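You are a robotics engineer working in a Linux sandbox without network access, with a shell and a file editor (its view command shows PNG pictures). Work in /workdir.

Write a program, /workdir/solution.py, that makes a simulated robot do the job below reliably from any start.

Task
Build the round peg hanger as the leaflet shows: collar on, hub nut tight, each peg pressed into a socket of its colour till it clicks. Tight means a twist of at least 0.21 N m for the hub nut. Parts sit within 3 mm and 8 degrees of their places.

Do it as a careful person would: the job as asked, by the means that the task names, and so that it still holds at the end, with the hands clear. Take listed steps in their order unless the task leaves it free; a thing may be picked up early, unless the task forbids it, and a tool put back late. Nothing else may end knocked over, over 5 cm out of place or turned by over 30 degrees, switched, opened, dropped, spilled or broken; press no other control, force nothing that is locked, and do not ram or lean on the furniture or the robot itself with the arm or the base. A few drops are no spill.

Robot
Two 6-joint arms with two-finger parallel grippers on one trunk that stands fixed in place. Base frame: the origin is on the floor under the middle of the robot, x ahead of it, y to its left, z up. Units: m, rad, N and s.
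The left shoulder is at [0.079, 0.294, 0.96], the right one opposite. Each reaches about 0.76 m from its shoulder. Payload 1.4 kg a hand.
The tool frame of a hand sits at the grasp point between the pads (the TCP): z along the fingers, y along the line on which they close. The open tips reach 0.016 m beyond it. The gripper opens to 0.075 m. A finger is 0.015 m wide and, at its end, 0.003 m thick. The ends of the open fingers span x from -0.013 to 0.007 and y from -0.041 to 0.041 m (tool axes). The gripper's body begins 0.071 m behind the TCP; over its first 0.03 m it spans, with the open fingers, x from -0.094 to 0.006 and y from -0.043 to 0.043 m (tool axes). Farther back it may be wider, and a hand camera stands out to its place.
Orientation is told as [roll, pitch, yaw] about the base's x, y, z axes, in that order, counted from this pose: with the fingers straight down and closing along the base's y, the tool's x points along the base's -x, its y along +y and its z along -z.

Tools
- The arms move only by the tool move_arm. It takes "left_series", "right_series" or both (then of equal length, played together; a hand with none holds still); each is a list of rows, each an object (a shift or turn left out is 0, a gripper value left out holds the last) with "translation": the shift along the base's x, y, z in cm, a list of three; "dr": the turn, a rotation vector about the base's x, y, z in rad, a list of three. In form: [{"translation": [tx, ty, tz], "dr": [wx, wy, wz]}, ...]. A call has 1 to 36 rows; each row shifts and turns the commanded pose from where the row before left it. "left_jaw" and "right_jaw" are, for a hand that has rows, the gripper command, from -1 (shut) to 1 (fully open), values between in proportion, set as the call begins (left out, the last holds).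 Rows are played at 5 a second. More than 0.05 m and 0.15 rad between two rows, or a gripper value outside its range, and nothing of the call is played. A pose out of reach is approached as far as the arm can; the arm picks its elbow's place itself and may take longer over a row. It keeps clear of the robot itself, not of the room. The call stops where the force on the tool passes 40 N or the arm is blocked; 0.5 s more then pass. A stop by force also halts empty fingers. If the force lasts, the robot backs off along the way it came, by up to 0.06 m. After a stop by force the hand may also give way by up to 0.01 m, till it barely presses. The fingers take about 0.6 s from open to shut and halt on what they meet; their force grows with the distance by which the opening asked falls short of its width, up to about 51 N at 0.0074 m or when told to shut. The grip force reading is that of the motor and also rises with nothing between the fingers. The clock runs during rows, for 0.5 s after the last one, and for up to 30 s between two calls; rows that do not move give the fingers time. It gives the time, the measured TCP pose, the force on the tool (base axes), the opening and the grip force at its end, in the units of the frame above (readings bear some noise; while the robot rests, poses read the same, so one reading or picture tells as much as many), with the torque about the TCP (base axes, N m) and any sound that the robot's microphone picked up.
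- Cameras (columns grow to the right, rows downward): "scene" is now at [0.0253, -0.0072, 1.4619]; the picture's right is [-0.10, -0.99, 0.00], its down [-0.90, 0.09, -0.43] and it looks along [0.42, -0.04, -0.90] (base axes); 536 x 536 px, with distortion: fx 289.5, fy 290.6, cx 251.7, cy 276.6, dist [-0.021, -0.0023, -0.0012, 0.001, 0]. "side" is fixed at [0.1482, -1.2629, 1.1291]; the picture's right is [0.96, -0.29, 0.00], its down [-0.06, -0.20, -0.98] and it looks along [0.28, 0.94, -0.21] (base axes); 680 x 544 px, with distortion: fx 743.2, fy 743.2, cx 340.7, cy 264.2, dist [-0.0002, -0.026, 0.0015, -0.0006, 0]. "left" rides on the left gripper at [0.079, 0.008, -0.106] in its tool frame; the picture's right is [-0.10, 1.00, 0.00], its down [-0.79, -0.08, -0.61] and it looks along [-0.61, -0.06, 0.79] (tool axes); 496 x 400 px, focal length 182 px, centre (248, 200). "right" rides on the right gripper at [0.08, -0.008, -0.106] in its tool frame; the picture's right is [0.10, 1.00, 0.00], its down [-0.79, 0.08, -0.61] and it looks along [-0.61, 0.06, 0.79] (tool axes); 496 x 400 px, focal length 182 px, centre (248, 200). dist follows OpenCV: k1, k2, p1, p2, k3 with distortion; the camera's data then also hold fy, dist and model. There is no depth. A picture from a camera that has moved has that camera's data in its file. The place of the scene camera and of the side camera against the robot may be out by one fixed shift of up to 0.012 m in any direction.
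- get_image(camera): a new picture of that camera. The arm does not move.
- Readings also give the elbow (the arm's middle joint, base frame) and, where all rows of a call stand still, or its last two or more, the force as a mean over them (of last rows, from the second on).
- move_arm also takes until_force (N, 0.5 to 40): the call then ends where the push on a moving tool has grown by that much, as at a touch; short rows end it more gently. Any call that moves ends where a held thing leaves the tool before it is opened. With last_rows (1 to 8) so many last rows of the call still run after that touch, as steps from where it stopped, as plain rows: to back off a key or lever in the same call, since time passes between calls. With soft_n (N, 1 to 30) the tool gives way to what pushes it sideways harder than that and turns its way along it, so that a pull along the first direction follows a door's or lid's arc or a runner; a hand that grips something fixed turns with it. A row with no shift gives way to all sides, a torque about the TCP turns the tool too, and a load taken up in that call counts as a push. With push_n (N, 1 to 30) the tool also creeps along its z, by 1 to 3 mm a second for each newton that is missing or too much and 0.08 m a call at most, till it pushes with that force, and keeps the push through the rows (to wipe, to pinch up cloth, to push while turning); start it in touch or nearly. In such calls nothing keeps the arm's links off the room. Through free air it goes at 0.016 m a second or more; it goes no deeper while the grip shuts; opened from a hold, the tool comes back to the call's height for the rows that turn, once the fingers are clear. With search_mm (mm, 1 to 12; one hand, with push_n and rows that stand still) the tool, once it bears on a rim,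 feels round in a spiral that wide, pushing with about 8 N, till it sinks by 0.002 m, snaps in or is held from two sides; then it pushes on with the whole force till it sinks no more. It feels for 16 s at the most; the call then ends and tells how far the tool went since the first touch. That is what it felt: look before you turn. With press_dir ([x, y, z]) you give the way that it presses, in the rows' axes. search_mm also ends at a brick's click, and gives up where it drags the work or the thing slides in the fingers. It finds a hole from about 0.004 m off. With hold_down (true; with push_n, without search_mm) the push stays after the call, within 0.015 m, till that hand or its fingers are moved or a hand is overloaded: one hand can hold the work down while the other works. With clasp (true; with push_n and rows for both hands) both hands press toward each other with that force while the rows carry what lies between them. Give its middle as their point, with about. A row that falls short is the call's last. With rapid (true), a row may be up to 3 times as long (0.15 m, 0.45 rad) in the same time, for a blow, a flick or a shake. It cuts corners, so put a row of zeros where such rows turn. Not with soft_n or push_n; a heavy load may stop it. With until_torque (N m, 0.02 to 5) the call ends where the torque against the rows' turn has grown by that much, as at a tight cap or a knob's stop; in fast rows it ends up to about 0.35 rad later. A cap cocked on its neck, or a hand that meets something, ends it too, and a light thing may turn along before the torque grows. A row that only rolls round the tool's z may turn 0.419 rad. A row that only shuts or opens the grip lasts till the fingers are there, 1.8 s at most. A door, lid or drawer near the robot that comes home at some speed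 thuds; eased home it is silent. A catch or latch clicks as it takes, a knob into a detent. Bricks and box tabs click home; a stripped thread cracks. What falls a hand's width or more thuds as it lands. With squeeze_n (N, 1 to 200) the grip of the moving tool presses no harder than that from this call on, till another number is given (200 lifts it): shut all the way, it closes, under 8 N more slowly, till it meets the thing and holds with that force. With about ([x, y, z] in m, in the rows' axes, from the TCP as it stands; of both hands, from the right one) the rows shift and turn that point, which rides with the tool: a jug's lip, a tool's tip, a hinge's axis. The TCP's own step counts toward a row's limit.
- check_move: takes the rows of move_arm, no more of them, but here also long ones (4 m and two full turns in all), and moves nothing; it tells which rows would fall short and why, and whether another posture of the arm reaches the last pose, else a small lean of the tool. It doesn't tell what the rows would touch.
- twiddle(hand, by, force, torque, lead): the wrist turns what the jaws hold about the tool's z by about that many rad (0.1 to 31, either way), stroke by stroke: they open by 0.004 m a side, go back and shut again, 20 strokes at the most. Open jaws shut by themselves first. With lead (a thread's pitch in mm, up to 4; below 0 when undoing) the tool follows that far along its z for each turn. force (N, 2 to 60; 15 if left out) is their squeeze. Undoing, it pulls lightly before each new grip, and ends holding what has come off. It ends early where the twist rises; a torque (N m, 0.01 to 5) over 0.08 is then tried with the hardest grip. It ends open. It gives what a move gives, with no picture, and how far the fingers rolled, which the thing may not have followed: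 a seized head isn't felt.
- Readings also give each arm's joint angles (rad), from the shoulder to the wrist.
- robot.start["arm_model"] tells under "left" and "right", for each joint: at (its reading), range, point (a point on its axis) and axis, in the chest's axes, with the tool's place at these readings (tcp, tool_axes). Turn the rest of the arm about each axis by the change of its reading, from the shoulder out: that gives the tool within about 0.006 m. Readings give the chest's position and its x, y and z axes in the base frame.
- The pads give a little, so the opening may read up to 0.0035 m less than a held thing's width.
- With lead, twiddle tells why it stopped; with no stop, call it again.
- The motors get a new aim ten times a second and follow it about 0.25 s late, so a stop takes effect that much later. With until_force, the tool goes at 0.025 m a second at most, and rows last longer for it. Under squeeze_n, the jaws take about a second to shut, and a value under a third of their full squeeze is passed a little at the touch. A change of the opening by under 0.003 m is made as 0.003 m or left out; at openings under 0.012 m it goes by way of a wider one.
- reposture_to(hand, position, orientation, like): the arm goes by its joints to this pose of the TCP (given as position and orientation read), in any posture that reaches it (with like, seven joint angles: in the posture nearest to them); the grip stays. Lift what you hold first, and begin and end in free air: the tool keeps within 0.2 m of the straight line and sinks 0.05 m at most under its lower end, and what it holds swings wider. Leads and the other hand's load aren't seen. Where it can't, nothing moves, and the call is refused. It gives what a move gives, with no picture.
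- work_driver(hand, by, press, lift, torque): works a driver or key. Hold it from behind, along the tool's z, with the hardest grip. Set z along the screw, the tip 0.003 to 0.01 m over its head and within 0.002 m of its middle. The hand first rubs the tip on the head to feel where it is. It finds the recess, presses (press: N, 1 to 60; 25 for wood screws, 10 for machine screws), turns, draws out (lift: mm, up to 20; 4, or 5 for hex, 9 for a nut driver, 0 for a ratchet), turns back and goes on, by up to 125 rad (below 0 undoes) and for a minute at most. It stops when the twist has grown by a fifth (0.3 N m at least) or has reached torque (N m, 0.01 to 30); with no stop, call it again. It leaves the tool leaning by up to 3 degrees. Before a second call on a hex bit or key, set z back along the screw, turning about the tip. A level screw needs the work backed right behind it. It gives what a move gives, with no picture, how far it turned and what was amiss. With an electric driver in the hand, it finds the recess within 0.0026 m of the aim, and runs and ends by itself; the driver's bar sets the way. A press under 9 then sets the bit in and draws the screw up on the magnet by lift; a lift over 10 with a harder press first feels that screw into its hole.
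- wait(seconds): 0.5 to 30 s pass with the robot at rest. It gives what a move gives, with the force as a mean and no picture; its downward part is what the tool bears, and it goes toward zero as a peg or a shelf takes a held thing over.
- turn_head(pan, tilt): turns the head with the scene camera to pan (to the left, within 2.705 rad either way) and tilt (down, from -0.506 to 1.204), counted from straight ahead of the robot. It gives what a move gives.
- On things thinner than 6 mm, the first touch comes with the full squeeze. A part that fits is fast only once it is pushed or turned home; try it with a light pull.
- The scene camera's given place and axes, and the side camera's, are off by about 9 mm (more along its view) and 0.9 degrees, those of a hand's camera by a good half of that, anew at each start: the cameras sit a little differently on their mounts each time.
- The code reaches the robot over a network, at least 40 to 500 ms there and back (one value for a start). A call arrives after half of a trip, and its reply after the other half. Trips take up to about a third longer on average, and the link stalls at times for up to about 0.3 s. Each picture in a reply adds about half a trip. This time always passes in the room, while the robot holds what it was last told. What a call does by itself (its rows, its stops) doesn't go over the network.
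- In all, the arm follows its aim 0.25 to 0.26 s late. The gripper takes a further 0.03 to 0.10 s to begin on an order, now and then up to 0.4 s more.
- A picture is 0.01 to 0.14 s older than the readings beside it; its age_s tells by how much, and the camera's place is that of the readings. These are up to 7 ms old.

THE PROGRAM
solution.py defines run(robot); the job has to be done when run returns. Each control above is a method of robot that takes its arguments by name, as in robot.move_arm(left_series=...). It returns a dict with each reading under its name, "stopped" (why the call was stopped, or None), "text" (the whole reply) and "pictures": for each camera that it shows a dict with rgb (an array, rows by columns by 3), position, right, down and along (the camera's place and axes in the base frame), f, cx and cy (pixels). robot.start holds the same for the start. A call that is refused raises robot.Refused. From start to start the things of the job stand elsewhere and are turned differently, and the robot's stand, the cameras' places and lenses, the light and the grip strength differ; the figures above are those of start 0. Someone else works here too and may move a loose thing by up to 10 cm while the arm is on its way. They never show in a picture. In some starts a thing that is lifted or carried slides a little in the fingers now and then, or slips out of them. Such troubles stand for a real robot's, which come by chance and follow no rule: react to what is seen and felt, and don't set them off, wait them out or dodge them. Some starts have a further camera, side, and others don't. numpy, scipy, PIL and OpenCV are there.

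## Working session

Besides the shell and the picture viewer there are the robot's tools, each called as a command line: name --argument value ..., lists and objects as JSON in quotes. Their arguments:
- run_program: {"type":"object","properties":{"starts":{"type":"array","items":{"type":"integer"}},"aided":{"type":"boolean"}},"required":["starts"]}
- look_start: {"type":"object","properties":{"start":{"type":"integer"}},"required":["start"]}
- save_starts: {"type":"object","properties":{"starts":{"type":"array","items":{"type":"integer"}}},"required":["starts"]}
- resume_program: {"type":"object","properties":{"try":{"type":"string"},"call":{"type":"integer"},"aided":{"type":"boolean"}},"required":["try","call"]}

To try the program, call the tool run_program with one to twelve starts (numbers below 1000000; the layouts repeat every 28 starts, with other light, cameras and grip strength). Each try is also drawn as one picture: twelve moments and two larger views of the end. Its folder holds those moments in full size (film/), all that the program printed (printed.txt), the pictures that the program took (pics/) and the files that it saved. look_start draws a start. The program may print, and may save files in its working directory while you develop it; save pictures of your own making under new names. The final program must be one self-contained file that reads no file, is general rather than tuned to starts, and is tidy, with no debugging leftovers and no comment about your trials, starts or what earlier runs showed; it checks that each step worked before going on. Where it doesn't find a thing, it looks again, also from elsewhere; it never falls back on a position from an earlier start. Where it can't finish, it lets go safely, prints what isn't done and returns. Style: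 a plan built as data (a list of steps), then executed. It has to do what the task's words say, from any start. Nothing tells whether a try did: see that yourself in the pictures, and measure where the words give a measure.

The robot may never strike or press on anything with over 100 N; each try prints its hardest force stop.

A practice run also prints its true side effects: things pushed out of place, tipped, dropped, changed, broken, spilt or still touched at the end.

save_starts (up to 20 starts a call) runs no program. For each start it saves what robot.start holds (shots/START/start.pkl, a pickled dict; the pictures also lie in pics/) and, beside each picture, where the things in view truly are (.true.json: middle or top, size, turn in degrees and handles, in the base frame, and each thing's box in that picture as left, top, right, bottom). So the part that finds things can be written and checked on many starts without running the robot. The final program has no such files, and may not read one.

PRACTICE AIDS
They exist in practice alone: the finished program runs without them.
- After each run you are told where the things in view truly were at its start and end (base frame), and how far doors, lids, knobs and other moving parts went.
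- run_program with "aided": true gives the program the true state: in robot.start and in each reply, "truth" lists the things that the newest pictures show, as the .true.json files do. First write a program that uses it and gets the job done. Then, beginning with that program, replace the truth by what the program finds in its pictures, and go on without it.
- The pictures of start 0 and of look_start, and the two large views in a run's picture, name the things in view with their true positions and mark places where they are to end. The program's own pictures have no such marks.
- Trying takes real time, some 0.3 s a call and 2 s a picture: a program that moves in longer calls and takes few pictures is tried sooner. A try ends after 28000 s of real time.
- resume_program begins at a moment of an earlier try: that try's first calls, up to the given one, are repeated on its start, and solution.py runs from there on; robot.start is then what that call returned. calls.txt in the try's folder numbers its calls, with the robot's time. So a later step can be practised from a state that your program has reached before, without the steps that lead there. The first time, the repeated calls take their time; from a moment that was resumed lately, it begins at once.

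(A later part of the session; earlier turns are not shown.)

```bash
cd /workdir && cat src/8_job.py src/9_run.py
```

```text
# ---------------------------------------------------------------- the job

Place = namedtuple('Place', 'on pose sunk seat')
Way = namedtuple('Way', 'cost arm part spin hold place')
NO_WAY, cost_of = Way(np.inf, None, None, None, None, None), attrgetter('cost')
PRESSES, LIGHT_PRESS = (14.0, 20.0, 26.0, 31.0), 3.0
# Heights over the mouth of a hole: to line up at, at which its edge has caught a part, and at which the part has gone in.
HOVER, CAUGHT, ENTERED = 0.004, -0.0005, -0.003
# A part that touches down this high over the mouth has slid down between the fingers.
EARLY = 0.005
# How far off a hole still catches a part, and the height over its seat that counts as home.
FUNNEL, HOME = 0.0018, 0.0024
PRESS_RAMP = np.array([0.35, 0.55, 0.7, 0.85, 1, 1, 1, 1, 0.5, 0])
FREE_SPOTS = grid([-0.1, 0, 0.1], [-0.17, 0.17], [0])
# The twist that the wrist reads while the nut runs free, and how much more is asked of it.
IDLE_TWIST, TIGHT_TWIST, SLIP_TWIST = 0.10, 0.38, 0.28
# The nut is turned by its upper part, so that the fingertips stay off the collar.
TURNING_GRIP_Z = 0.013
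# The loose wheel creeps under the strokes. They guide it back to the mat's middle, a little toward the distance that suits the arms.
EASY_X = 0.42


class Job(Station):
    def __init__(self, robot):
        super().__init__(robot)
        self.least_press, self.entered = 0, None

    # -------- choosing

    def seats(self, kind):
        taken = [part.seat for part in self.work.parts]
        return [Place('wheel', pose, True, i) for i, (name, pose) in enumerate(SEATS) if name == kind and i not in taken]

    def ways(self, parts, places):
        """For each part (rows) and each place (columns), the easiest way to bring it there."""
        shape, ways = parts[0].shape, {}
        for arm in self.arms:
            held = self.held(arm)
            holds, awkward = (inv(held.pose)[None], 0) if held else holds_of(shape)
            taking = [(np.zeros((1, 1)), np.eye(4)[None, None]) if part is held else
                      Room(self.work, part).best_spins(arm, shape, [self.work.where(part)], holds, watched=not part.sunk)
                      for part in parts if part is held or not isinstance(part.on, Arm)]
            usable = np.flatnonzero(np.min([cost[0] for cost, _ in taking] + [np.full(len(holds), np.inf)], axis=0) < np.inf)
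            if not len(usable):
                continue
            room = Room(self.work, parts[0] if len(parts) == 1 else None)
            force = PRESSES[-2] if isinstance(shape, Peg) and places[0].on == 'wheel' else 0
            putting, turns = room.best_spins(arm, shape, [self.work.frame(p.on) @ p.pose for p in places], holds[usable], force)
            for (i, part), (j, place) in itertools.product(enumerate(parts), enumerate(places)):
                cost, spins = taking[i]
                total = (cost[0] + awkward)[usable] + putting[j] + 0.3 * (arm is not self.active)
                k = total.argmin()
                way = Way(total[k], arm, part, spins[0, usable[k]], holds[usable[k]], place._replace(pose=place.pose @ turns[j, k]))
                ways[i, j] = min(way, ways.get((i, j), way), key=cost_of)
        return [[ways.get((i, j), NO_WAY) for j in range(len(places))] for i in range(len(parts))]

    def stops(self, part):
        """Free places on the bench for a part."""
        room, shape = Room(self.work, part), part.shape
        spots = sorted(FREE_SPOTS, key=lambda spot: -room.gaps(apply(self.work.bench, disc(0.03, 0.01, 0.03, *spot[:2])))[0].min())
        places = [Place('bench', up(gap) @ at_rest(shape, R, spot), False, None) for spot in spots[:3] for R in shape.laid_in
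                  for gap in (0, 0.003, 0.007)[:3 if isinstance(part.on, Arm) else 1]]
        if isinstance(shape, Peg) and not part.askew():
            standing = [other.pose[:3, 3] for other in self.work.parts if other.on == 'bench']
            places += [Place('bench', hole, True, None) for hole in RACK_HOLES if all(norm(hole[:3, 3] - p) > 0.02 for p in standing)]
        return places

    def detour(self, part, seats):
        """The easiest way to a place where a part can be taken anew, so that it then gets to a seat."""
        was, best = (part.on, part.pose, part.sunk), NO_WAY
        for way in sorted(self.ways([part], self.stops(part))[0], key=cost_of):
            if way.cost < best.cost:
                part.put(*way.place)
                onward = min(other.cost for other in self.ways([part], seats)[0])
                best = min(best, way._replace(cost=way.cost + onward + 2), key=cost_of)
        part.put(*was)
        return best

    def choose(self, kind):
        """The next part of a kind and its way. One that is under way or loose comes first, and far seats before near ones."""
        parts, seats = [part for part in self.work.parts if part.kind == kind and not part.done], self.seats(kind)
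        parts = [part for part in parts if part.seat is not None or not part.sunk][:1] or parts
        if parts[0].seat is not None:
            seats = [Place('wheel', SEATS[parts[0].seat][1], True, parts[0].seat)]
        ways = self.ways(parts, seats)
        pairs = zip(*linear_sum_assignment([[min(way.cost, 99) for way in row] for row in ways]))
        i, j = max(pairs, key=lambda pair: seats[pair[1]].pose[0, 3] + 0.03 * (ways[pair[0]][pair[1]].arm is self.active))
        way = ways[i][j]
        if (way.cost > 7 or parts[i].askew()) and parts[i].seat is None:
            detour = self.detour(parts[i], seats if len(parts) == 1 else [seats[j]])
            way = detour if detour.cost < way.cost + 99 * parts[i].askew() else way
        if way.cost == np.inf:
            raise Trouble('no hand can bring the %s part to its seat' % kind)
        note('way', kind, way.arm.hand, 'cost %.1f' % way.cost, way.part.pose[:3, 3] * 1000, 'to', way.place.on, way.place.seat, 'tilt %.0f' % np.degrees(lean(way.hold @ DOWN)), 'hold', way.hold[:3, 3] * 1000)  # DEV
        return way

    # -------- handling

    def keep_track(self, arm, part):
        """Looks from a hand, follows a loose part if it has shifted a little, and tells whether it is still there."""
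        self.sights = [self.look(arm)]
        fit, pose = Guess(1, part.pose) if part.sunk or self.sights[0].hides(part) else self.sights[0].follow(part)
        note('again fit %.2f' % fit, (pose - part.pose)[:3, 3] * 1000) if not part.sunk else 0  # DEV
        if fit > POOR_FIT:
            part.pose = pose
        return fit > POOR_FIT

    def take(self, arm, part, hold):
        """Comes down on a part, shuts the fingers on it and notes how they hold it."""
        def goal(gap):
            T = self.work.where(part) @ hold
            toward = np.array([0, 0, 1]) - T[2, 1] * T[:3, 1]
            return shift(gap * toward / norm(toward)) @ T
        self.aimed_at = goal(0)
        self.fly(arm, self.raised(arm, goal(0.025)), part.shape.opening)
        for gap in (0.025, 0.002):
            if not self.keep_track(arm, part):
                part.put(None)
                raise Trouble('the %s part is no longer where it was' % part.kind)
            arm.travel([goal(gap)], step=0.025)
        arm.settle(goal(0), np.zeros(3), 0.0015, 0.0015, tries=3)
        arm.grip()
        if not part.shape.widths[0] < arm.width < part.shape.widths[1]:
            note('grip', 'width %.1f' % (arm.width * 1000))  # DEV
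            part.put(None)
            raise Trouble('the fingers missed the %s part' % part.kind)
        self.keep_track(arm, part)
        out = untwist(inv(arm.tool()) @ goal(0))
        note('grip', 'width %.1f' % (arm.width * 1000), out * 1000)  # DEV
        held = twist(out * [1, 0, 1, 0, 1, 0]) @ inv(hold)
        if part.sunk:
            held[:3, 3] = (inv(arm.tool()) @ self.work.where(part))[:3, 3]
        part.put(arm, held)
        part.pushed = False

    def goal(self, part, place, gap):
        """The tool's pose that puts a held part this high over its place."""
        return up(gap) @ self.work.frame(place.on) @ place.pose @ inv(part.pose)

    def at_mouth(self, part, place, offset):
        """The tool's pose that puts the tip of a held part this far off the mouth of its place."""
        return shift(offset) @ self.goal(part, place, part.shape.entry(place.pose))

    def off_mouth(self, arm, part, place):
        """How far a picture puts the tip of a held part off the mouth of its place."""
        self.sights = [self.look(arm)]
        offset = -arm.miss(self.at_mouth(part, place, np.zeros(3)), part.tip())
        note('off', offset * 1000, 'lean', self.work.where(part)[:2, 2] * 57.3)  # DEV
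        return offset

    def touch_down(self, arm, part, place):
        """Lines a held part up and lowers it on to the mouth. The shoulder alone does that, since it goes truest."""
        arm.travel([self.at_mouth(part, place, HOVER * arm.slant(part.tip())[0])], step=0.005)
        for tries in range(6):
            offset, (shifts, turns) = self.off_mouth(arm, part, place), arm.slant(part.tip())
            if (norm(offset - offset[2] * shifts) < 0.0008 + 0.0002 * tries and offset[2] < 2 * HOVER) or tries == 5:
                break
            arm.nudge(self.at_mouth(part, place, shifts * np.clip(offset[2], HOVER - 0.001, HOVER + 0.0015)), part.tip())
        aims = arm.led(arm.q - np.outer(np.linspace(0, max(offset[2], 0) + 0.0025, 5)[1:], turns))
        bearing = arm.give(arm.q, arm.light_force(0.0045, part.tip()), part.tip())
        arm.play(np.vstack([aims, aims[-1] + bearing / 2, aims[-1] + bearing]))
        return self.off_mouth(arm, part, place)

    def wiggle(self, arm, part, place, radius, depth):
        """Rubs the tip of a held part lightly round the mouth, in a spiral out and back."""
        k = np.arange(19)
        offsets = apply(rz(1.15 * k), [radius, 0, 0]) * ramp(np.minimum(k + 1, 17 - k), 0, 6)[:, None] + [0, 0, depth - 0.001]
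        note('wiggle')  # DEV
        arm.press(self.at_mouth(part, place, offsets), arm.light_force(np.where(k < 18, 0.003, 0.0055), part.tip()), part.tip())
        return self.off_mouth(arm, part, place)

    def push(self, arm, part, place, high):
        """Pushes a part home from this high over its place, harder each time till a peg clicks. Tells whether it got there."""
        entry, clicks = part.shape.entry(place.pose), part.shape.clicks and place.on == 'wheel'
        gaps = np.arange(high - 0.003, 0.001, -0.004)
        self.entered = place if high < entry + ENTERED else None
        for force in PRESSES[self.least_press:] if clicks else (LIGHT_PRESS,):
            try:
                arm.press(self.goal(part, place, np.r_[gaps, 0 * PRESS_RAMP]), np.r_[0 * gaps, force * PRESS_RAMP], part.tip())
            except Trouble:
                if 'snap' not in arm.heard:
                    raise
            note('press', force, arm.heard, arm.reply[arm.hand + '_wrist_force'])  # DEV
            if 'snap' in arm.heard:
                self.least_press = max(PRESSES.index(force) - 1, 0) if clicks else 0
                return True
            *across, depth = self.off_mouth(arm, part, place)
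            high, gaps = entry + depth, gaps[:0]
            self.entered = place if -2 * HOME < high < entry + 1.5 * CAUGHT and norm(across) < 0.009 else None
            note('pressed', np.r_[across, high] * 1000)  # DEV
            if not self.entered:
                return False
        return norm(across) < 0.005 and (abs(high) < HOME if clicks else depth < ENTERED)

    def feel_in(self, arm, part, place, tries):
        """Sets the tip of a held part on the mouth of its place, rubs it in if need be, and pushes. Tells whether it went in."""
        for _ in range(3):
            *across, depth = self.touch_down(arm, part, place)
            if depth > EARLY:
                part.pose = inv(arm.tool()) @ up(-depth) @ self.work.where(part)
                return False
            if norm(across) < FUNNEL or depth < CAUGHT:
                break
        if part.shape.clicks and place.on == 'wheel':
            if depth > CAUGHT and (tries or norm(across) > FUNNEL):
                *across, depth = self.wiggle(arm, part, place, 0.005 + 0.0005 * tries, depth)
        else:
            for radius in (0.005, 0.0065):
                if depth > ENTERED:
                    *across, depth = self.wiggle(arm, part, place, radius + 0.001 * tries, depth)
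            if depth > ENTERED:
                return False
        return norm(across) < 0.007 and self.push(arm, part, place, part.shape.entry(place.pose) + depth)

    def hold_over(self, arm, part, place):
        """Brings a held part a little over its place, and looks. One that had gone in must come free without lifting the wheel."""
        arm.travel([self.at_mouth(part, place, [0, 0, 0.012])], step=0.005 if self.entered else 0.025)
        sight = self.look(arm)
        note('lifted', '%.2f' % (sight.support(1) / (self.sights[0].support(1) + 1e-9))) if self.entered else 0  # DEV
        if self.entered and (sight.support(1) < 0.75 * self.sights[0].support(1)
                             or arm.miss(self.at_mouth(part, place, np.zeros(3)), part.tip())[2] > 0):
            raise Trouble('the %s part sticks half way' % part.kind)
        self.entered = None
        return sight

    def set_in(self, arm, part, place):
        """Gets a held part into a place. If it misses, it tries again as though the part had turned a little between the fingers."""
        sight, taken = self.hold_over(arm, part, place), part.pose
        for tries, turned in enumerate((0, 0, 0.05, -0.05, 0.1, -0.1)[:3 * part.shape.patience]):
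            same, slid = sight.in_hand(part)
            if slid.fit > max(same.fit + 0.22, 0.55):
                part.pose = slid.pose
                if lean(inv(taken) @ slid.pose) > 0.2:
                    raise Trouble('the %s part has turned between the fingers' % part.kind)
                taken = slid.pose
            part.pose = ry(turned) @ taken
            if self.feel_in(arm, part, place, tries):
                part.pushed = True
                return
            sight = self.hold_over(arm, part, place)
            part.pose = taken = ry(-turned) @ part.pose
        part.doubts += 1
        raise Trouble('the %s part does not go in' % part.kind)

    def bring(self, arm, part, place):
        """Lifts a held part, carries it to a place and sets it in or down."""
        self.aimed_at = self.goal(part, place, 0)
        arm.travel([up(0.02) @ arm.tool()], step=0.01)
        self.fly(arm, self.raised(arm, self.aimed_at))
        self.look(arm)
        if place.sunk:
            return self.set_in(arm, part, place)
        arm.travel([self.goal(part, place, 0.015)], step=0.025)
        self.look(arm)
        arm.travel([self.goal(part, place, -0.001)], step=0.004)

    def release(self, arm, part, place):
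        """Lets a part go at a place and lifts the hand clear of it."""
        part.put(*place if place.sunk else [None])
        part.done, part.doubts = place.seat is not None and 'snap' in arm.heard, 0
        self.entered, self.sights = None, []
        arm.let_go(part.shape.opening)
        arm.travel([up(0.03) @ arm.tool()], step=0.02)

    def check_seat(self, part, sight):
        """Measures how high a part stands over its seat, and so whether it is home."""
        seat = SEATS[part.seat][1]
        fit, pose = sight.on_seat(part, np.arange(min(seat[2, 3], SNUG_Z), seat[2, 3] + part.shape.entry(seat) + 0.001, 0.002))
        note('seat', part.kind, part.seat, 'high %.1f' % ((pose - seat)[2, 3] * 1000), 'fit %.2f' % fit)  # DEV
        if part.done:  # DEV
            return  # DEV
        if fit < POOR_FIT:
            return part.put(None)
        part.pose[2, 3], part.done = pose[2, 3], part.pushed and pose[2, 3] < seat[2, 3] + HOME * (2.5 if part.shape.clicks else 1)

    # -------- the steps of the plan

    def mount(self, kind, count):
        """Brings parts of a kind to their seats till so many are home."""
        parts = [part for part in self.work.parts if part.kind == kind]
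        for _ in range(5):
            for part in parts:
                if part.seat is not None and not part.done:
                    self.check_seat(part, self.look_toward(apply(self.work.wheel, part.pose[:3, 3]), 0.1, self.arms))
                if part.on is None:
                    self.find(part)
            if sum(part.done for part in parts) >= count:
                return
            _, arm, part, spin, hold, place = self.choose(kind)
            begun, high = part.seat is not None, part.pose[2, 3] - place.pose[2, 3]
            if part.on is not arm:
                part.pose = part.pose @ spin
                place = place._replace(pose=up(-high) @ part.pose) if begun else place
                self.take(arm, part, hold)
            if not begun:
                self.bring(arm, part, place)
            elif self.push(arm, part, place, high):
                part.pushed = True
            else:
                self.set_in(arm, part, place)
            self.release(arm, part, place)
            if part.done:  # DEV
                self.check_seat(part, self.look(arm))  # DEV
        raise Trouble('the %s part does not get to its seat' % kind)

    def longest_stroke(self, nut):
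        """The arm and hold that turn the nut farthest in one go, with the first and last heading of that stroke."""
        room, hub, choices = Room(self.work, nut), self.work.where(nut)[:3, 3], []
        for arm, tilt in itertools.product(self.arms, np.radians(np.arange(0, 46, 5))):
            out = hub - arm_base(arm.hand)
            headings = np.arctan2(out[1], out[0]) + spread(1.7, 0.1)
            hold = hold_at(TURNING_GRIP_Z, 0, tilt, nut.shape.pads[0])
            fine = room.cost(arm, shift(hub) @ rz(headings) @ hold, nut.shape.opening, PRESSES[0], rise=0) < 1.5
            runs = [list(run) for ok, run in itertools.groupby(range(len(fine)), fine.__getitem__) if ok]
            choices += [(len(run) - 30 * abs(tilt - nut.shape.easy_tilt) + (arm is self.active), arm, hold, headings[run[-1]], headings[run[0]])
                        for run in runs if len(run) > 6]
        if not choices:
            raise Trouble('no hand can turn the nut')
        return max(choices, key=lambda choice: choice[0])[1:]

    def tighten(self):
        """Screws the nut down stroke by stroke. The hand bears down, which keeps the wheel from turning along."""
        nut = next(part for part in self.work.parts if part.kind == 'nut')
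        arm, hold, first, last = self.longest_stroke(nut)
        note('strokes', arm.hand, first, last, np.degrees(lean(hold @ DOWN)))  # DEV
        axis, home = inv(hold)[:3, 3], self.work.bench[:3, 3] + [np.clip(0.2 * (EASY_X - self.work.bench[0, 3]), -0.01, 0.01), 0, 0]

        def at(headings, sink=0.0):
            return shift(self.work.where(nut)[:3, 3]) @ up(-sink * THREAD_PITCH / (2 * np.pi)) @ rz(headings) @ hold

        def sweep(start, end):
            return np.linspace(start, end, int(abs(end - start) / 0.13) + 2)[1:]
        self.aimed_at = at(first)
        self.fly(arm, self.raised(arm, at(first)), nut.shape.opening)
        for gap in (0.025, 0.002):
            self.look(arm)
            arm.travel([up(gap) @ at(first)], step=0.025)
        heading = first
        for _ in range(60):
            sight = self.look(arm, nut)
            if sight.support(2) > 0.3:
                nut.pose = sight.poses[2]
            free = (nut.pose[2, 3] - SNUG_Z - 0.0004) / THREAD_PITCH * 2 * np.pi
            arm.settle(at(heading), axis, 0.001, 0.0012, tries=3)
            arm.grip()
            note('stroke', 'z %.2f' % (nut.pose[2, 3] * 1000), 'width %.1f' % (arm.width * 1000))  # DEV
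            if not nut.shape.widths[0] < arm.width < nut.shape.widths[1]:
                raise Trouble('the fingers missed the nut')
            start, twists = heading, [0.0]
            if free > 0.3:
                headings = sweep(start, max(start - free, last))
                back = np.clip(home - self.work.where(nut)[:3, 3], -0.002, 0.002) * [1, 1, 0]
                arm.press(shift(np.outer((start - headings) / (first - last), back)) @ at(headings, start - headings), 5.0, axis)
                heading = headings[-1]
                note('free', heading, arm.twist_felt())  # DEV
            for heading in sweep(heading, last) if free <= 0.3 else ():
                arm.press([at(heading, start - heading)], 8 + 12 * np.clip(twists[-1], 0, 0.5), axis)
                twists.append(arm.twist_felt() - IDLE_TWIST)
                note('turn %.2f twist %.2f' % (heading, twists[-1]))  # DEV
                if min(twists[-2:]) > TIGHT_TWIST or min(twists[-4:]) > SLIP_TWIST:
                    self.glance(arm)  # DEV
                    arm.let_go(nut.shape.opening)
                    self.look(arm, nut)  # DEV
                    arm.travel([up(0.03) @ arm.tool()], step=0.02)
                    self.look_from_above()
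                    return
            arm.let_go(nut.shape.opening)
            arm.glide(arm.motors(at(sweep(heading, first), start - heading))[0])
            nut.pose = up((heading - start) * THREAD_PITCH / (2 * np.pi)) @ nut.pose
            heading = first
        raise Trouble('the nut does not get tight')

    def recover(self):
        """Gets the working hand clear after a trouble, and notes what it has lost."""
        arm = self.active
        if arm is None:
            return
        if self.aimed_at is not None:
            arm.failed_at.append(self.aimed_at)
        part = self.held(arm)
        if part and self.entered and arm.width > part.shape.widths[0]:
            arm.travel([self.at_mouth(part, self.entered, [0, 0, 2 * ENTERED])], step=0.004)
            self.release(arm, part, self.entered)
        elif part:
            arm.grip()
            if arm.width < part.shape.widths[0]:
                part.put(None)
                self.sights = []
        if not self.held(arm):
            arm.let_go(max(arm.opening, Ring.opening))
        self.entered = None
        self.rise(arm)

    def give_up(self):
        """Lays down what a hand still holds, and gets the hands clear."""
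        self.recover()
        for arm in self.arms:
            part = self.held(arm)
            if part:
                way = min(self.ways([part], self.stops(part))[0], key=cost_of)
                if way.cost < np.inf:
                    self.bring(arm, part, way.place)
                    self.release(arm, part, way.place)
        self.park()


PLAN = ([('finding the work', Job.survey, ()),
         ('collar on', Job.mount, ('collar', 1)),
         ('hub nut on', Job.mount, ('nut', 1)),
         ('hub nut tight', Job.tighten, ())]
        + [('%s peg %d' % (colour, count), Job.mount, (colour, count))
           for colour in COLOURS for count in range(1, 1 + sum(name == colour for name, _ in SOCKETS))]
        + [('hands clear', Job.park, ())])
ATTEMPTS = 6


def attempt(job, name, step, arguments):
    """Does a step, with a fresh start after each trouble. Tells whether it got done."""
    note('==', name)  # DEV
    for tries in range(ATTEMPTS):
        try:
            if tries:
                job.recover()
            step(job, *arguments)
            return True
        except (Trouble, job.robot.Refused) as trouble:
            note('TROUBLE', trouble)  # DEV
            continue  # DEV
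            print('%s: %s' % (name, trouble))
    return False


def run(robot):
    job = Job(robot)
    job = Exp(robot) if "Exp" in globals() else job  # DEV
    for number, entry in enumerate(PLAN):
        if not attempt(job, *entry):
            attempt(job, 'letting go', Job.give_up, ())
            print('Not done: ' + ', '.join(name for name, _, _ in PLAN[number:]))
            return
    print('The hanger is built.')
```

```bash
cd /workdir && cat src/5_arm.py src/1_geometry.py
```

```text
# ---------------------------------------------------------------- moving an arm

STIFFNESS = np.array([80.0, 80, 80, 10, 10, 10])
# A joint's give under load, in the motor and behind it; and how far friction holds it back.
GIVE = 1 / STIFFNESS + 1 / np.array([2000.0, 2000, 2000, 80, 80, 80])
LAG = np.array([4.0, 11, 10, 6, 7, 6]) / 1000
BACKLASH = np.array([0.004, 0, 0, 0, 0, 0])
ROW_SHIFT, ROW_TURN, MOST_ROWS = 0.046, 0.14, 36
SPARE_STRETCH = 0.003


class Arm:
    """One arm: its command (aim), its readings (q) and what its camera has told about their error."""

    def __init__(self, robot, hand):
        self.robot, self.hand = robot, hand
        self.take(robot.start)
        self.aim, self.in_step, self.opening, self.heard = self.q.copy(), False, FULL_OPENING, ''
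        self.lag, self.way = np.array([LAG, LAG]), np.zeros(6)
        self.offset, self.bend, self.checked, self.failed_at = np.zeros(3), np.zeros(6), False, []
        self.mount = self.told_mount = inv(View(robot.start['pictures'][hand]).told) @ read_pose(robot.start, hand)

    def take(self, reply):
        self.reply = reply
        self.q = read_joints(reply, self.hand)
        self.width = reply[self.hand + '_width']

    def view(self):
        return View(self.robot.get_image(camera=self.hand)['pictures'][self.hand])

    def fit_mount(self, view):
        """How far the camera sits off its told place on the hand, from the open fingers' outline, and how far to trust that."""
        def scene(poses):
            return [(finger_solids(self.width), poses[0], [0]), (HAND_BODY, poses[0], [])], poses
        steps = spread(0.0135, 0.0015)
        start = self.told_mount @ match_outline(view, scene([self.told_mount])[0], 0, self.told_mount, grid(steps, steps, steps, [0], [0], [0]))[0]
        (mount,), found, sought = fit_poses(view, scene, [start], [[0.004] * 3 + [0.002] * 3], (3, 2.5, 2, 2), [self.told_mount])
        return untwist(inv(self.told_mount) @ mount), (found[0] / (sought[0] + 1)) ** 8

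    def find_mount(self):
        fits, weights = zip(self.fit_mount(View(self.robot.start['pictures'][self.hand])), self.fit_mount(self.view()))
        note('mounts', np.array(fits)[:, :3].ravel() * 1000, np.array(weights) ** .125 * 100)  # DEV
        self.mount = self.told_mount @ twist(np.average(fits, axis=0, weights=np.add(weights, 1e-9)))

    def tool(self, q=None):
        """The tool's true pose."""
        return shift(self.offset) @ forward(self.hand, (self.q if q is None else q) + self.bend)

    def motors(self, T):
        """The readings at which the tool truly is at T, and the stretch that is then left over."""
        q, spare = inverse(self.hand, shift(-self.offset) @ T, SPARE_STRETCH)
        return q - self.bend, spare

    def correct(self, T):
        """Takes in that the tool truly is at T."""
        forearm = joint_frames(self.hand, self.q * [1, 1, 1, 0, 0, 0])[-1]
        self.bend[3:] = wrist_angles(inv(forearm) @ T @ inv(FLANGE)) - self.q[3:]
        self.offset = self.offset + T[:3, 3] - self.tool()[:3, 3]
        self.checked = True

    def give(self, q, force, point):
        """How far the commands must lead the joints for a point of the tool to press down with this force."""
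        return -force * jacobian(self.hand, q + self.bend, point)[..., 2] * GIVE

    def light_force(self, depth, point):
        """The force that would sink a point of the tool this far if nothing bore it."""
        return depth / (jacobian(self.hand, self.q + self.bend, point)[:, 2] ** 2 @ GIVE)

    def play(self, aims, opening=None, check=False):
        """Plays joint commands as rows, and raises Trouble if they would not be, or were not, followed to the end."""
        self.opening = self.opening if opening is None else opening
        steps, last, self.heard = [], self.aim, ''
        for aim in np.clip(aims, LOW + 0.02, HIGH - 0.02):
            x = step_between(forward(self.hand, last), forward(self.hand, aim))
            count = int(max(norm(x[:3]) / ROW_SHIFT, norm(x[3:]) / ROW_TURN)) + 1
            steps += list(np.linspace(last, aim, count + 1)[1:])
            last = aim
        for i in range(0, len(steps), MOST_ROWS):
            some = steps[i:i + MOST_ROWS]
            poses = forward(self.hand, np.array([self.aim] + some))
            rows = {self.hand + '_series': [{'translation': (100 * x[:3]).tolist(), 'dr': x[3:].tolist()} for x in map(step_between, poses, poses[1:])]}
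            if check and any('fall short' in key for key in self.robot.check_move(**rows)):
                raise Trouble('the %s arm has no room to press there' % self.hand)
            self.take(self.robot.move_arm(**rows, **{self.hand + '_jaw': 2 * self.opening / FULL_OPENING - 1}))
            self.aim = some[-1]
            self.heard += self.reply.get('heard', '')
            fault = self.reply['stopped'] or next((key for key in self.reply if 'out of reach' in key), None)
            if fault:
                self.aim, self.in_step = self.q.copy(), False
                raise Trouble(fault)

    def grip(self):
        self.play([self.aim] * 3, 0)

    def let_go(self, opening):
        """Opens the fingers, but first takes any load off the arm, which would else spring forward."""
        if norm(step_between(forward(self.hand, self.q), forward(self.hand, self.aim))[:3]) > 0.018:
            self.play([self.q] * 2)
        self.play([self.q] * 3, opening)

    def twist_felt(self):
        return self.reply[self.hand + '_ft_torque'][2]

    def jump(self, T):
        """Goes to a pose by the joints, which also puts the robot's command in step with the aim."""
        q = self.motors(T)[0]
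        T = forward(self.hand, q)
        angles = Rotation.from_matrix((T @ DOWN)[:3, :3]).as_euler('xyz')
        self.take(self.robot.reposture_to(hand=self.hand, position=T[:3, 3].tolist(), orientation=angles.tolist()))
        self.aim, self.in_step = (self.q.copy(), False) if self.reply['stopped'] else (q, True)

    def line(self, A, B, step, straight=True):
        """Tool poses along a move that starts and ends gently: straight, or as the joints swing."""
        qa, qb = self.motors(A)[0], self.motors(B)[0]
        count = int(1.4 * max(norm(B[:3, 3] - A[:3, 3]) / step, np.abs(qb - qa)[3:].max() / 0.13)) + 1
        t = np.arange(1, count + 1)[:, None] / count
        t = t - 0.4 * np.sin(2 * np.pi * t) / (2 * np.pi)
        poses = self.tool(qa + (qb - qa) * t)
        if straight:
            poses[:, :3, 3] = A[:3, 3] + (B[:3, 3] - A[:3, 3]) * t
        return poses

    def led(self, path):
        """Commands for a path of joint angles. A joint that moves is led by what its friction holds back; one that rests is eased."""
        aims, last = [], self.q
        for q in path:
            moves = np.abs(q - last) > 0.0004
            self.way, last = np.where(moves, np.sign(q - last), self.way), np.where(moves, q, last)
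            aims.append(q + self.way * (np.where(self.way > 0, self.lag[1], self.lag[0]) - 0.7 * LAG * (last == self.q)))
        return np.array(aims)

    def glide(self, path, opening=None):
        """Follows a path of joint angles through free air, and learns the friction from where it ends."""
        moved = np.abs(np.array(path) - self.q).max(0) > 0.001
        self.play(self.led(path), opening)
        for j in np.flatnonzero(moved):
            side = int(self.way[j] > 0)
            seen = np.clip(self.way[j] * (self.aim[j] - self.q[j]), -0.7 * LAG[j], 2.8 * LAG[j])
            self.lag[side, j] += 0.7 * (seen - self.lag[side, j])

    def follow(self, path, opening=None):
        """Follows a path of tool poses. Where it would graze the robot's plate, it bulges out ahead."""
        paths = self.motors(shift(grid(np.arange(0, 0.031, 0.002), [0], [0]))[:, None] @ path)[0]
        gaps = plate_gap(apply(forward(self.hand, paths), hand_points(self.hand, max(self.opening, opening or 0)))).min(-1)
        enough = np.where(np.arange(len(path)) < len(path) - 1, 0.008, 0.001)
        self.glide(paths[np.minimum(gaps, enough).argmax(0), np.arange(len(path))], opening)

    def travel(self, poses, opening=None, step=0.04):
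        self.follow(np.vstack([self.line(A, B, step) for A, B in zip([self.tool()] + poses, poses)]), opening)

    def miss(self, T, point):
        return apply(T, point) - apply(self.tool(), point)

    def nudge(self, T, point, height=0.001):
        """One short move that brings a point of the tool to where T puts it. Joints that would do more harm than good stay put."""
        goal = self.motors(T)[0]
        J = jacobian(self.hand, goal + self.bend, point) / [0.0003, 0.0003, height, 0.02, 0.02, 0.03]
        used = np.array(list(itertools.product((0, 1), repeat=6)))
        A = used[:, :, None] * J
        left = (goal - self.q) @ J
        steps = np.linalg.solve(A @ A.swapaxes(1, 2) + np.eye(6), (A @ left)[..., None])[..., 0]
        doubt = np.where(np.sign(steps) == self.way, 0.15 * LAG, 0.35 * LAG + BACKLASH) * used
        step = steps[np.argmin(((steps @ J - left) ** 2).sum(1) + doubt ** 2 @ (J ** 2).sum(1))]
        count = int(norm(self.miss(T, point)) / 0.012) + 1
        self.glide(np.linspace(self.q, self.q + step, count + 1)[1:])

    def settle(self, T, point, across, height, tries=4):
        """Nudges till the point is within the given distances of its place, as far as the readings tell."""
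        for _ in range(tries):
            miss = self.miss(T, point)
            if norm(miss[:2]) < across and abs(miss[2]) < height:
                return
            self.nudge(T, point, height / 1.5)
            note('nudge', miss * 1000, '->', self.miss(T, point) * 1000)  # DEV

    def slant(self, point):
        """How a point of the tool shifts, and the joints turn, for each metre that the shoulder alone lifts it."""
        shifts = jacobian(self.hand, self.q + self.bend, point)[1, :3]
        return shifts / shifts[2], np.eye(6)[1] / shifts[2]

    def press(self, poses, forces, point):
        """Moves through tool poses while a point of the tool bears down with the given forces."""
        path = self.motors(np.array(poses))[0]
        self.play(self.led(path) + self.give(path, np.reshape(forces, (-1, 1)), point), check=np.max(forces) > 10)


"""Builds the round peg hanger: collar on, hub nut tight, each peg clicked into a socket of its colour.

The head camera finds the work. A hand's camera then lays a model of the kit over its picture, which tells
where the fingers, the wheel and the part truly are before every grip and every fit.
"""
import copy
import itertools
from collections import namedtuple
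from functools import partial
from operator import attrgetter

import cv2
import numpy as np
from numpy.linalg import inv, norm
from scipy.optimize import linear_sum_assignment
from scipy.spatial import cKDTree
from scipy.spatial.transform import Rotation


class Trouble(Exception):
    """Something did not go as it should."""


# ---------------------------------------------------------------- poses

def shift(p):
    T = np.tile(np.eye(4), np.shape(p)[:-1] + (1, 1))
    T[..., :3, 3] = p
    return T


def up(z):
    return shift(np.multiply.outer(z, [0, 0, 1]))


def turn(axis, angle):
    i, j = (axis + 1) % 3, (axis + 2) % 3
    T = np.tile(np.eye(4), np.shape(angle) + (1, 1))
    T[..., i, i] = T[..., j, j] = np.cos(angle)
    T[..., j, i], T[..., i, j] = np.sin(angle), -np.sin(angle)
    return T


rx, ry, rz = (partial(turn, axis) for axis in range(3))


def twist(x):
    """The pose with the shift x[:3] and the rotation vector x[3:]."""
    x = np.asarray(x, float)
    T = shift(x[..., :3])
    T[..., :3, :3] = Rotation.from_rotvec(x[..., 3:]).as_matrix()
    return T


def untwist(T):
    return np.r_[T[:3, 3], Rotation.from_matrix(T[:3, :3]).as_rotvec()]


def step_between(A, B):
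    """Shift and turn from pose A to pose B, in the base's axes."""
    return np.r_[B[:3, 3] - A[:3, 3], untwist(B @ inv(A))[3:]]


def apply(T, points):
    if np.ndim(points) == 1:
        return T[..., :3, :3] @ points + T[..., :3, 3]
    return points @ T[..., :3, :3].swapaxes(-1, -2) + T[..., None, :3, 3]


def lean(T):
    """The angle between a pose's z and the vertical."""
    return np.arccos(np.clip(T[..., 2, 2], -1, 1))


def grid(*axes):
    return np.stack(np.meshgrid(*axes, indexing='ij'), -1).reshape(-1, len(axes)).astype(float)


def spread(half, step):
    return np.arange(-round(half / step), round(half / step) + 1) * step


def lattice(x, y, z, step):
    return grid(spread(x, step), spread(y, step), spread(z, step))


def circle(count):
    return np.arange(count) * 2 * np.pi / count


# ---------------------------------------------------------------- the arms' kinematics

SIDE = {'left': 1.0, 'right': -1.0}
DOWN = ry(np.pi)
SHOULDER, UPPER_ARM, FOREARM, FOREARM_BEND, WRIST = 0.02, 0.264, np.hypot(0.245, 0.06), np.arctan2(0.06, 0.245), 0.074
FLANGE = DOWN @ shift([0.044, 0, 0.1663])
# For each joint: the way to it from the one before, and its axis.
LINKS = [(np.eye(4), 2), (shift([SHOULDER, 0, 0]), 1), (up(UPPER_ARM) @ ry(-FOREARM_BEND), 1),
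         (up(FOREARM) @ ry(FOREARM_BEND - np.pi), 1), (up(-WRIST), 0), (np.eye(4), 2)]
LOW = np.array([-2.58, -1.536, 0.24, -1.536, -1.536, -2.059])
HIGH = np.array([2.58, 2.059, 3.054, 1.536, 1.536, 2.059])


def arm_base(hand):
    return np.array([0.06, 0.3 * SIDE[hand], 0.96])


def joint_frames(hand, q):
    frames = [shift(arm_base(hand))]
    for (link, axis), angle in zip(LINKS, np.moveaxis(q, -1, 0)):
        frames.append(frames[-1] @ link @ turn(axis, angle))
    return frames[1:]


def forward(hand, q):
    return joint_frames(hand, q)[-1] @ FLANGE


def jacobian(hand, q, point):
    """How a point of the tool shifts, and the tool turns, with each joint: one row a joint."""
    frames = joint_frames(hand, q)
    at = apply(frames[-1] @ FLANGE, point)
    return np.stack([np.concatenate([np.cross(T[..., :3, axis], at - T[..., :3, 3]), T[..., :3, axis]], -1)
                     for T, (_, axis) in zip(frames, LINKS)], -2)


def wrist_angles(M):
    return np.arctan2(M[..., 0, 2], M[..., 2, 2]), np.arcsin(np.clip(-M[..., 1, 2], -1, 1)), np.arctan2(M[..., 1, 0], M[..., 1, 1])


def inverse(hand, T, spare=0.0):
    """Joint angles for tool poses, as near as the arm gets, and the stretch that is left over."""
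    W = T @ inv(FLANGE)
    x, y, z = np.moveaxis(W[..., :3, 3] - arm_base(hand), -1, 0)
    swing = np.arctan2(y, x)
    pitch, roll, spin = wrist_angles(rz(-swing) @ W)
    out, high = np.hypot(x, y) - SHOULDER + WRIST * np.sin(pitch), z + WRIST * np.cos(pitch)
    stretch, most = np.hypot(out, high), UPPER_ARM + FOREARM - spare
    cosine = (np.clip(stretch, 0.02, most) ** 2 - UPPER_ARM ** 2 - FOREARM ** 2) / (2 * UPPER_ARM * FOREARM)
    elbow = np.arccos(np.minimum(cosine, 1))
    lift = np.arctan2(out, high) - np.arctan2(FOREARM * np.sin(elbow), UPPER_ARM + FOREARM * cosine)
    elbow = elbow + FOREARM_BEND
    return np.stack([swing, lift, elbow, pitch + np.pi - lift - elbow, roll, spin], -1), most - stretch


def read_pose(reply, hand):
    roll, pitch, yaw = reply[hand + '_orientation']
    return shift(reply[hand + '_position']) @ rz(yaw) @ ry(pitch) @ rx(roll) @ DOWN


def read_joints(reply, hand):
    """The joint angles that agree best with both their own readings and that of the tool's pose."""
    q = (np.delete(reply[hand + '_joint angles'], 2) - [0, 0, 0, 0, np.pi / 2, 0]) * [-SIDE[hand], 1, 1, 1, SIDE[hand], SIDE[hand]]
    weight = np.repeat([4, 1], 3)
    J = jacobian(hand, q, np.zeros(3)) * weight
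    return q + np.linalg.solve(J @ J.T + np.eye(6), J @ (step_between(forward(hand, q), read_pose(reply, hand)) * weight))
```

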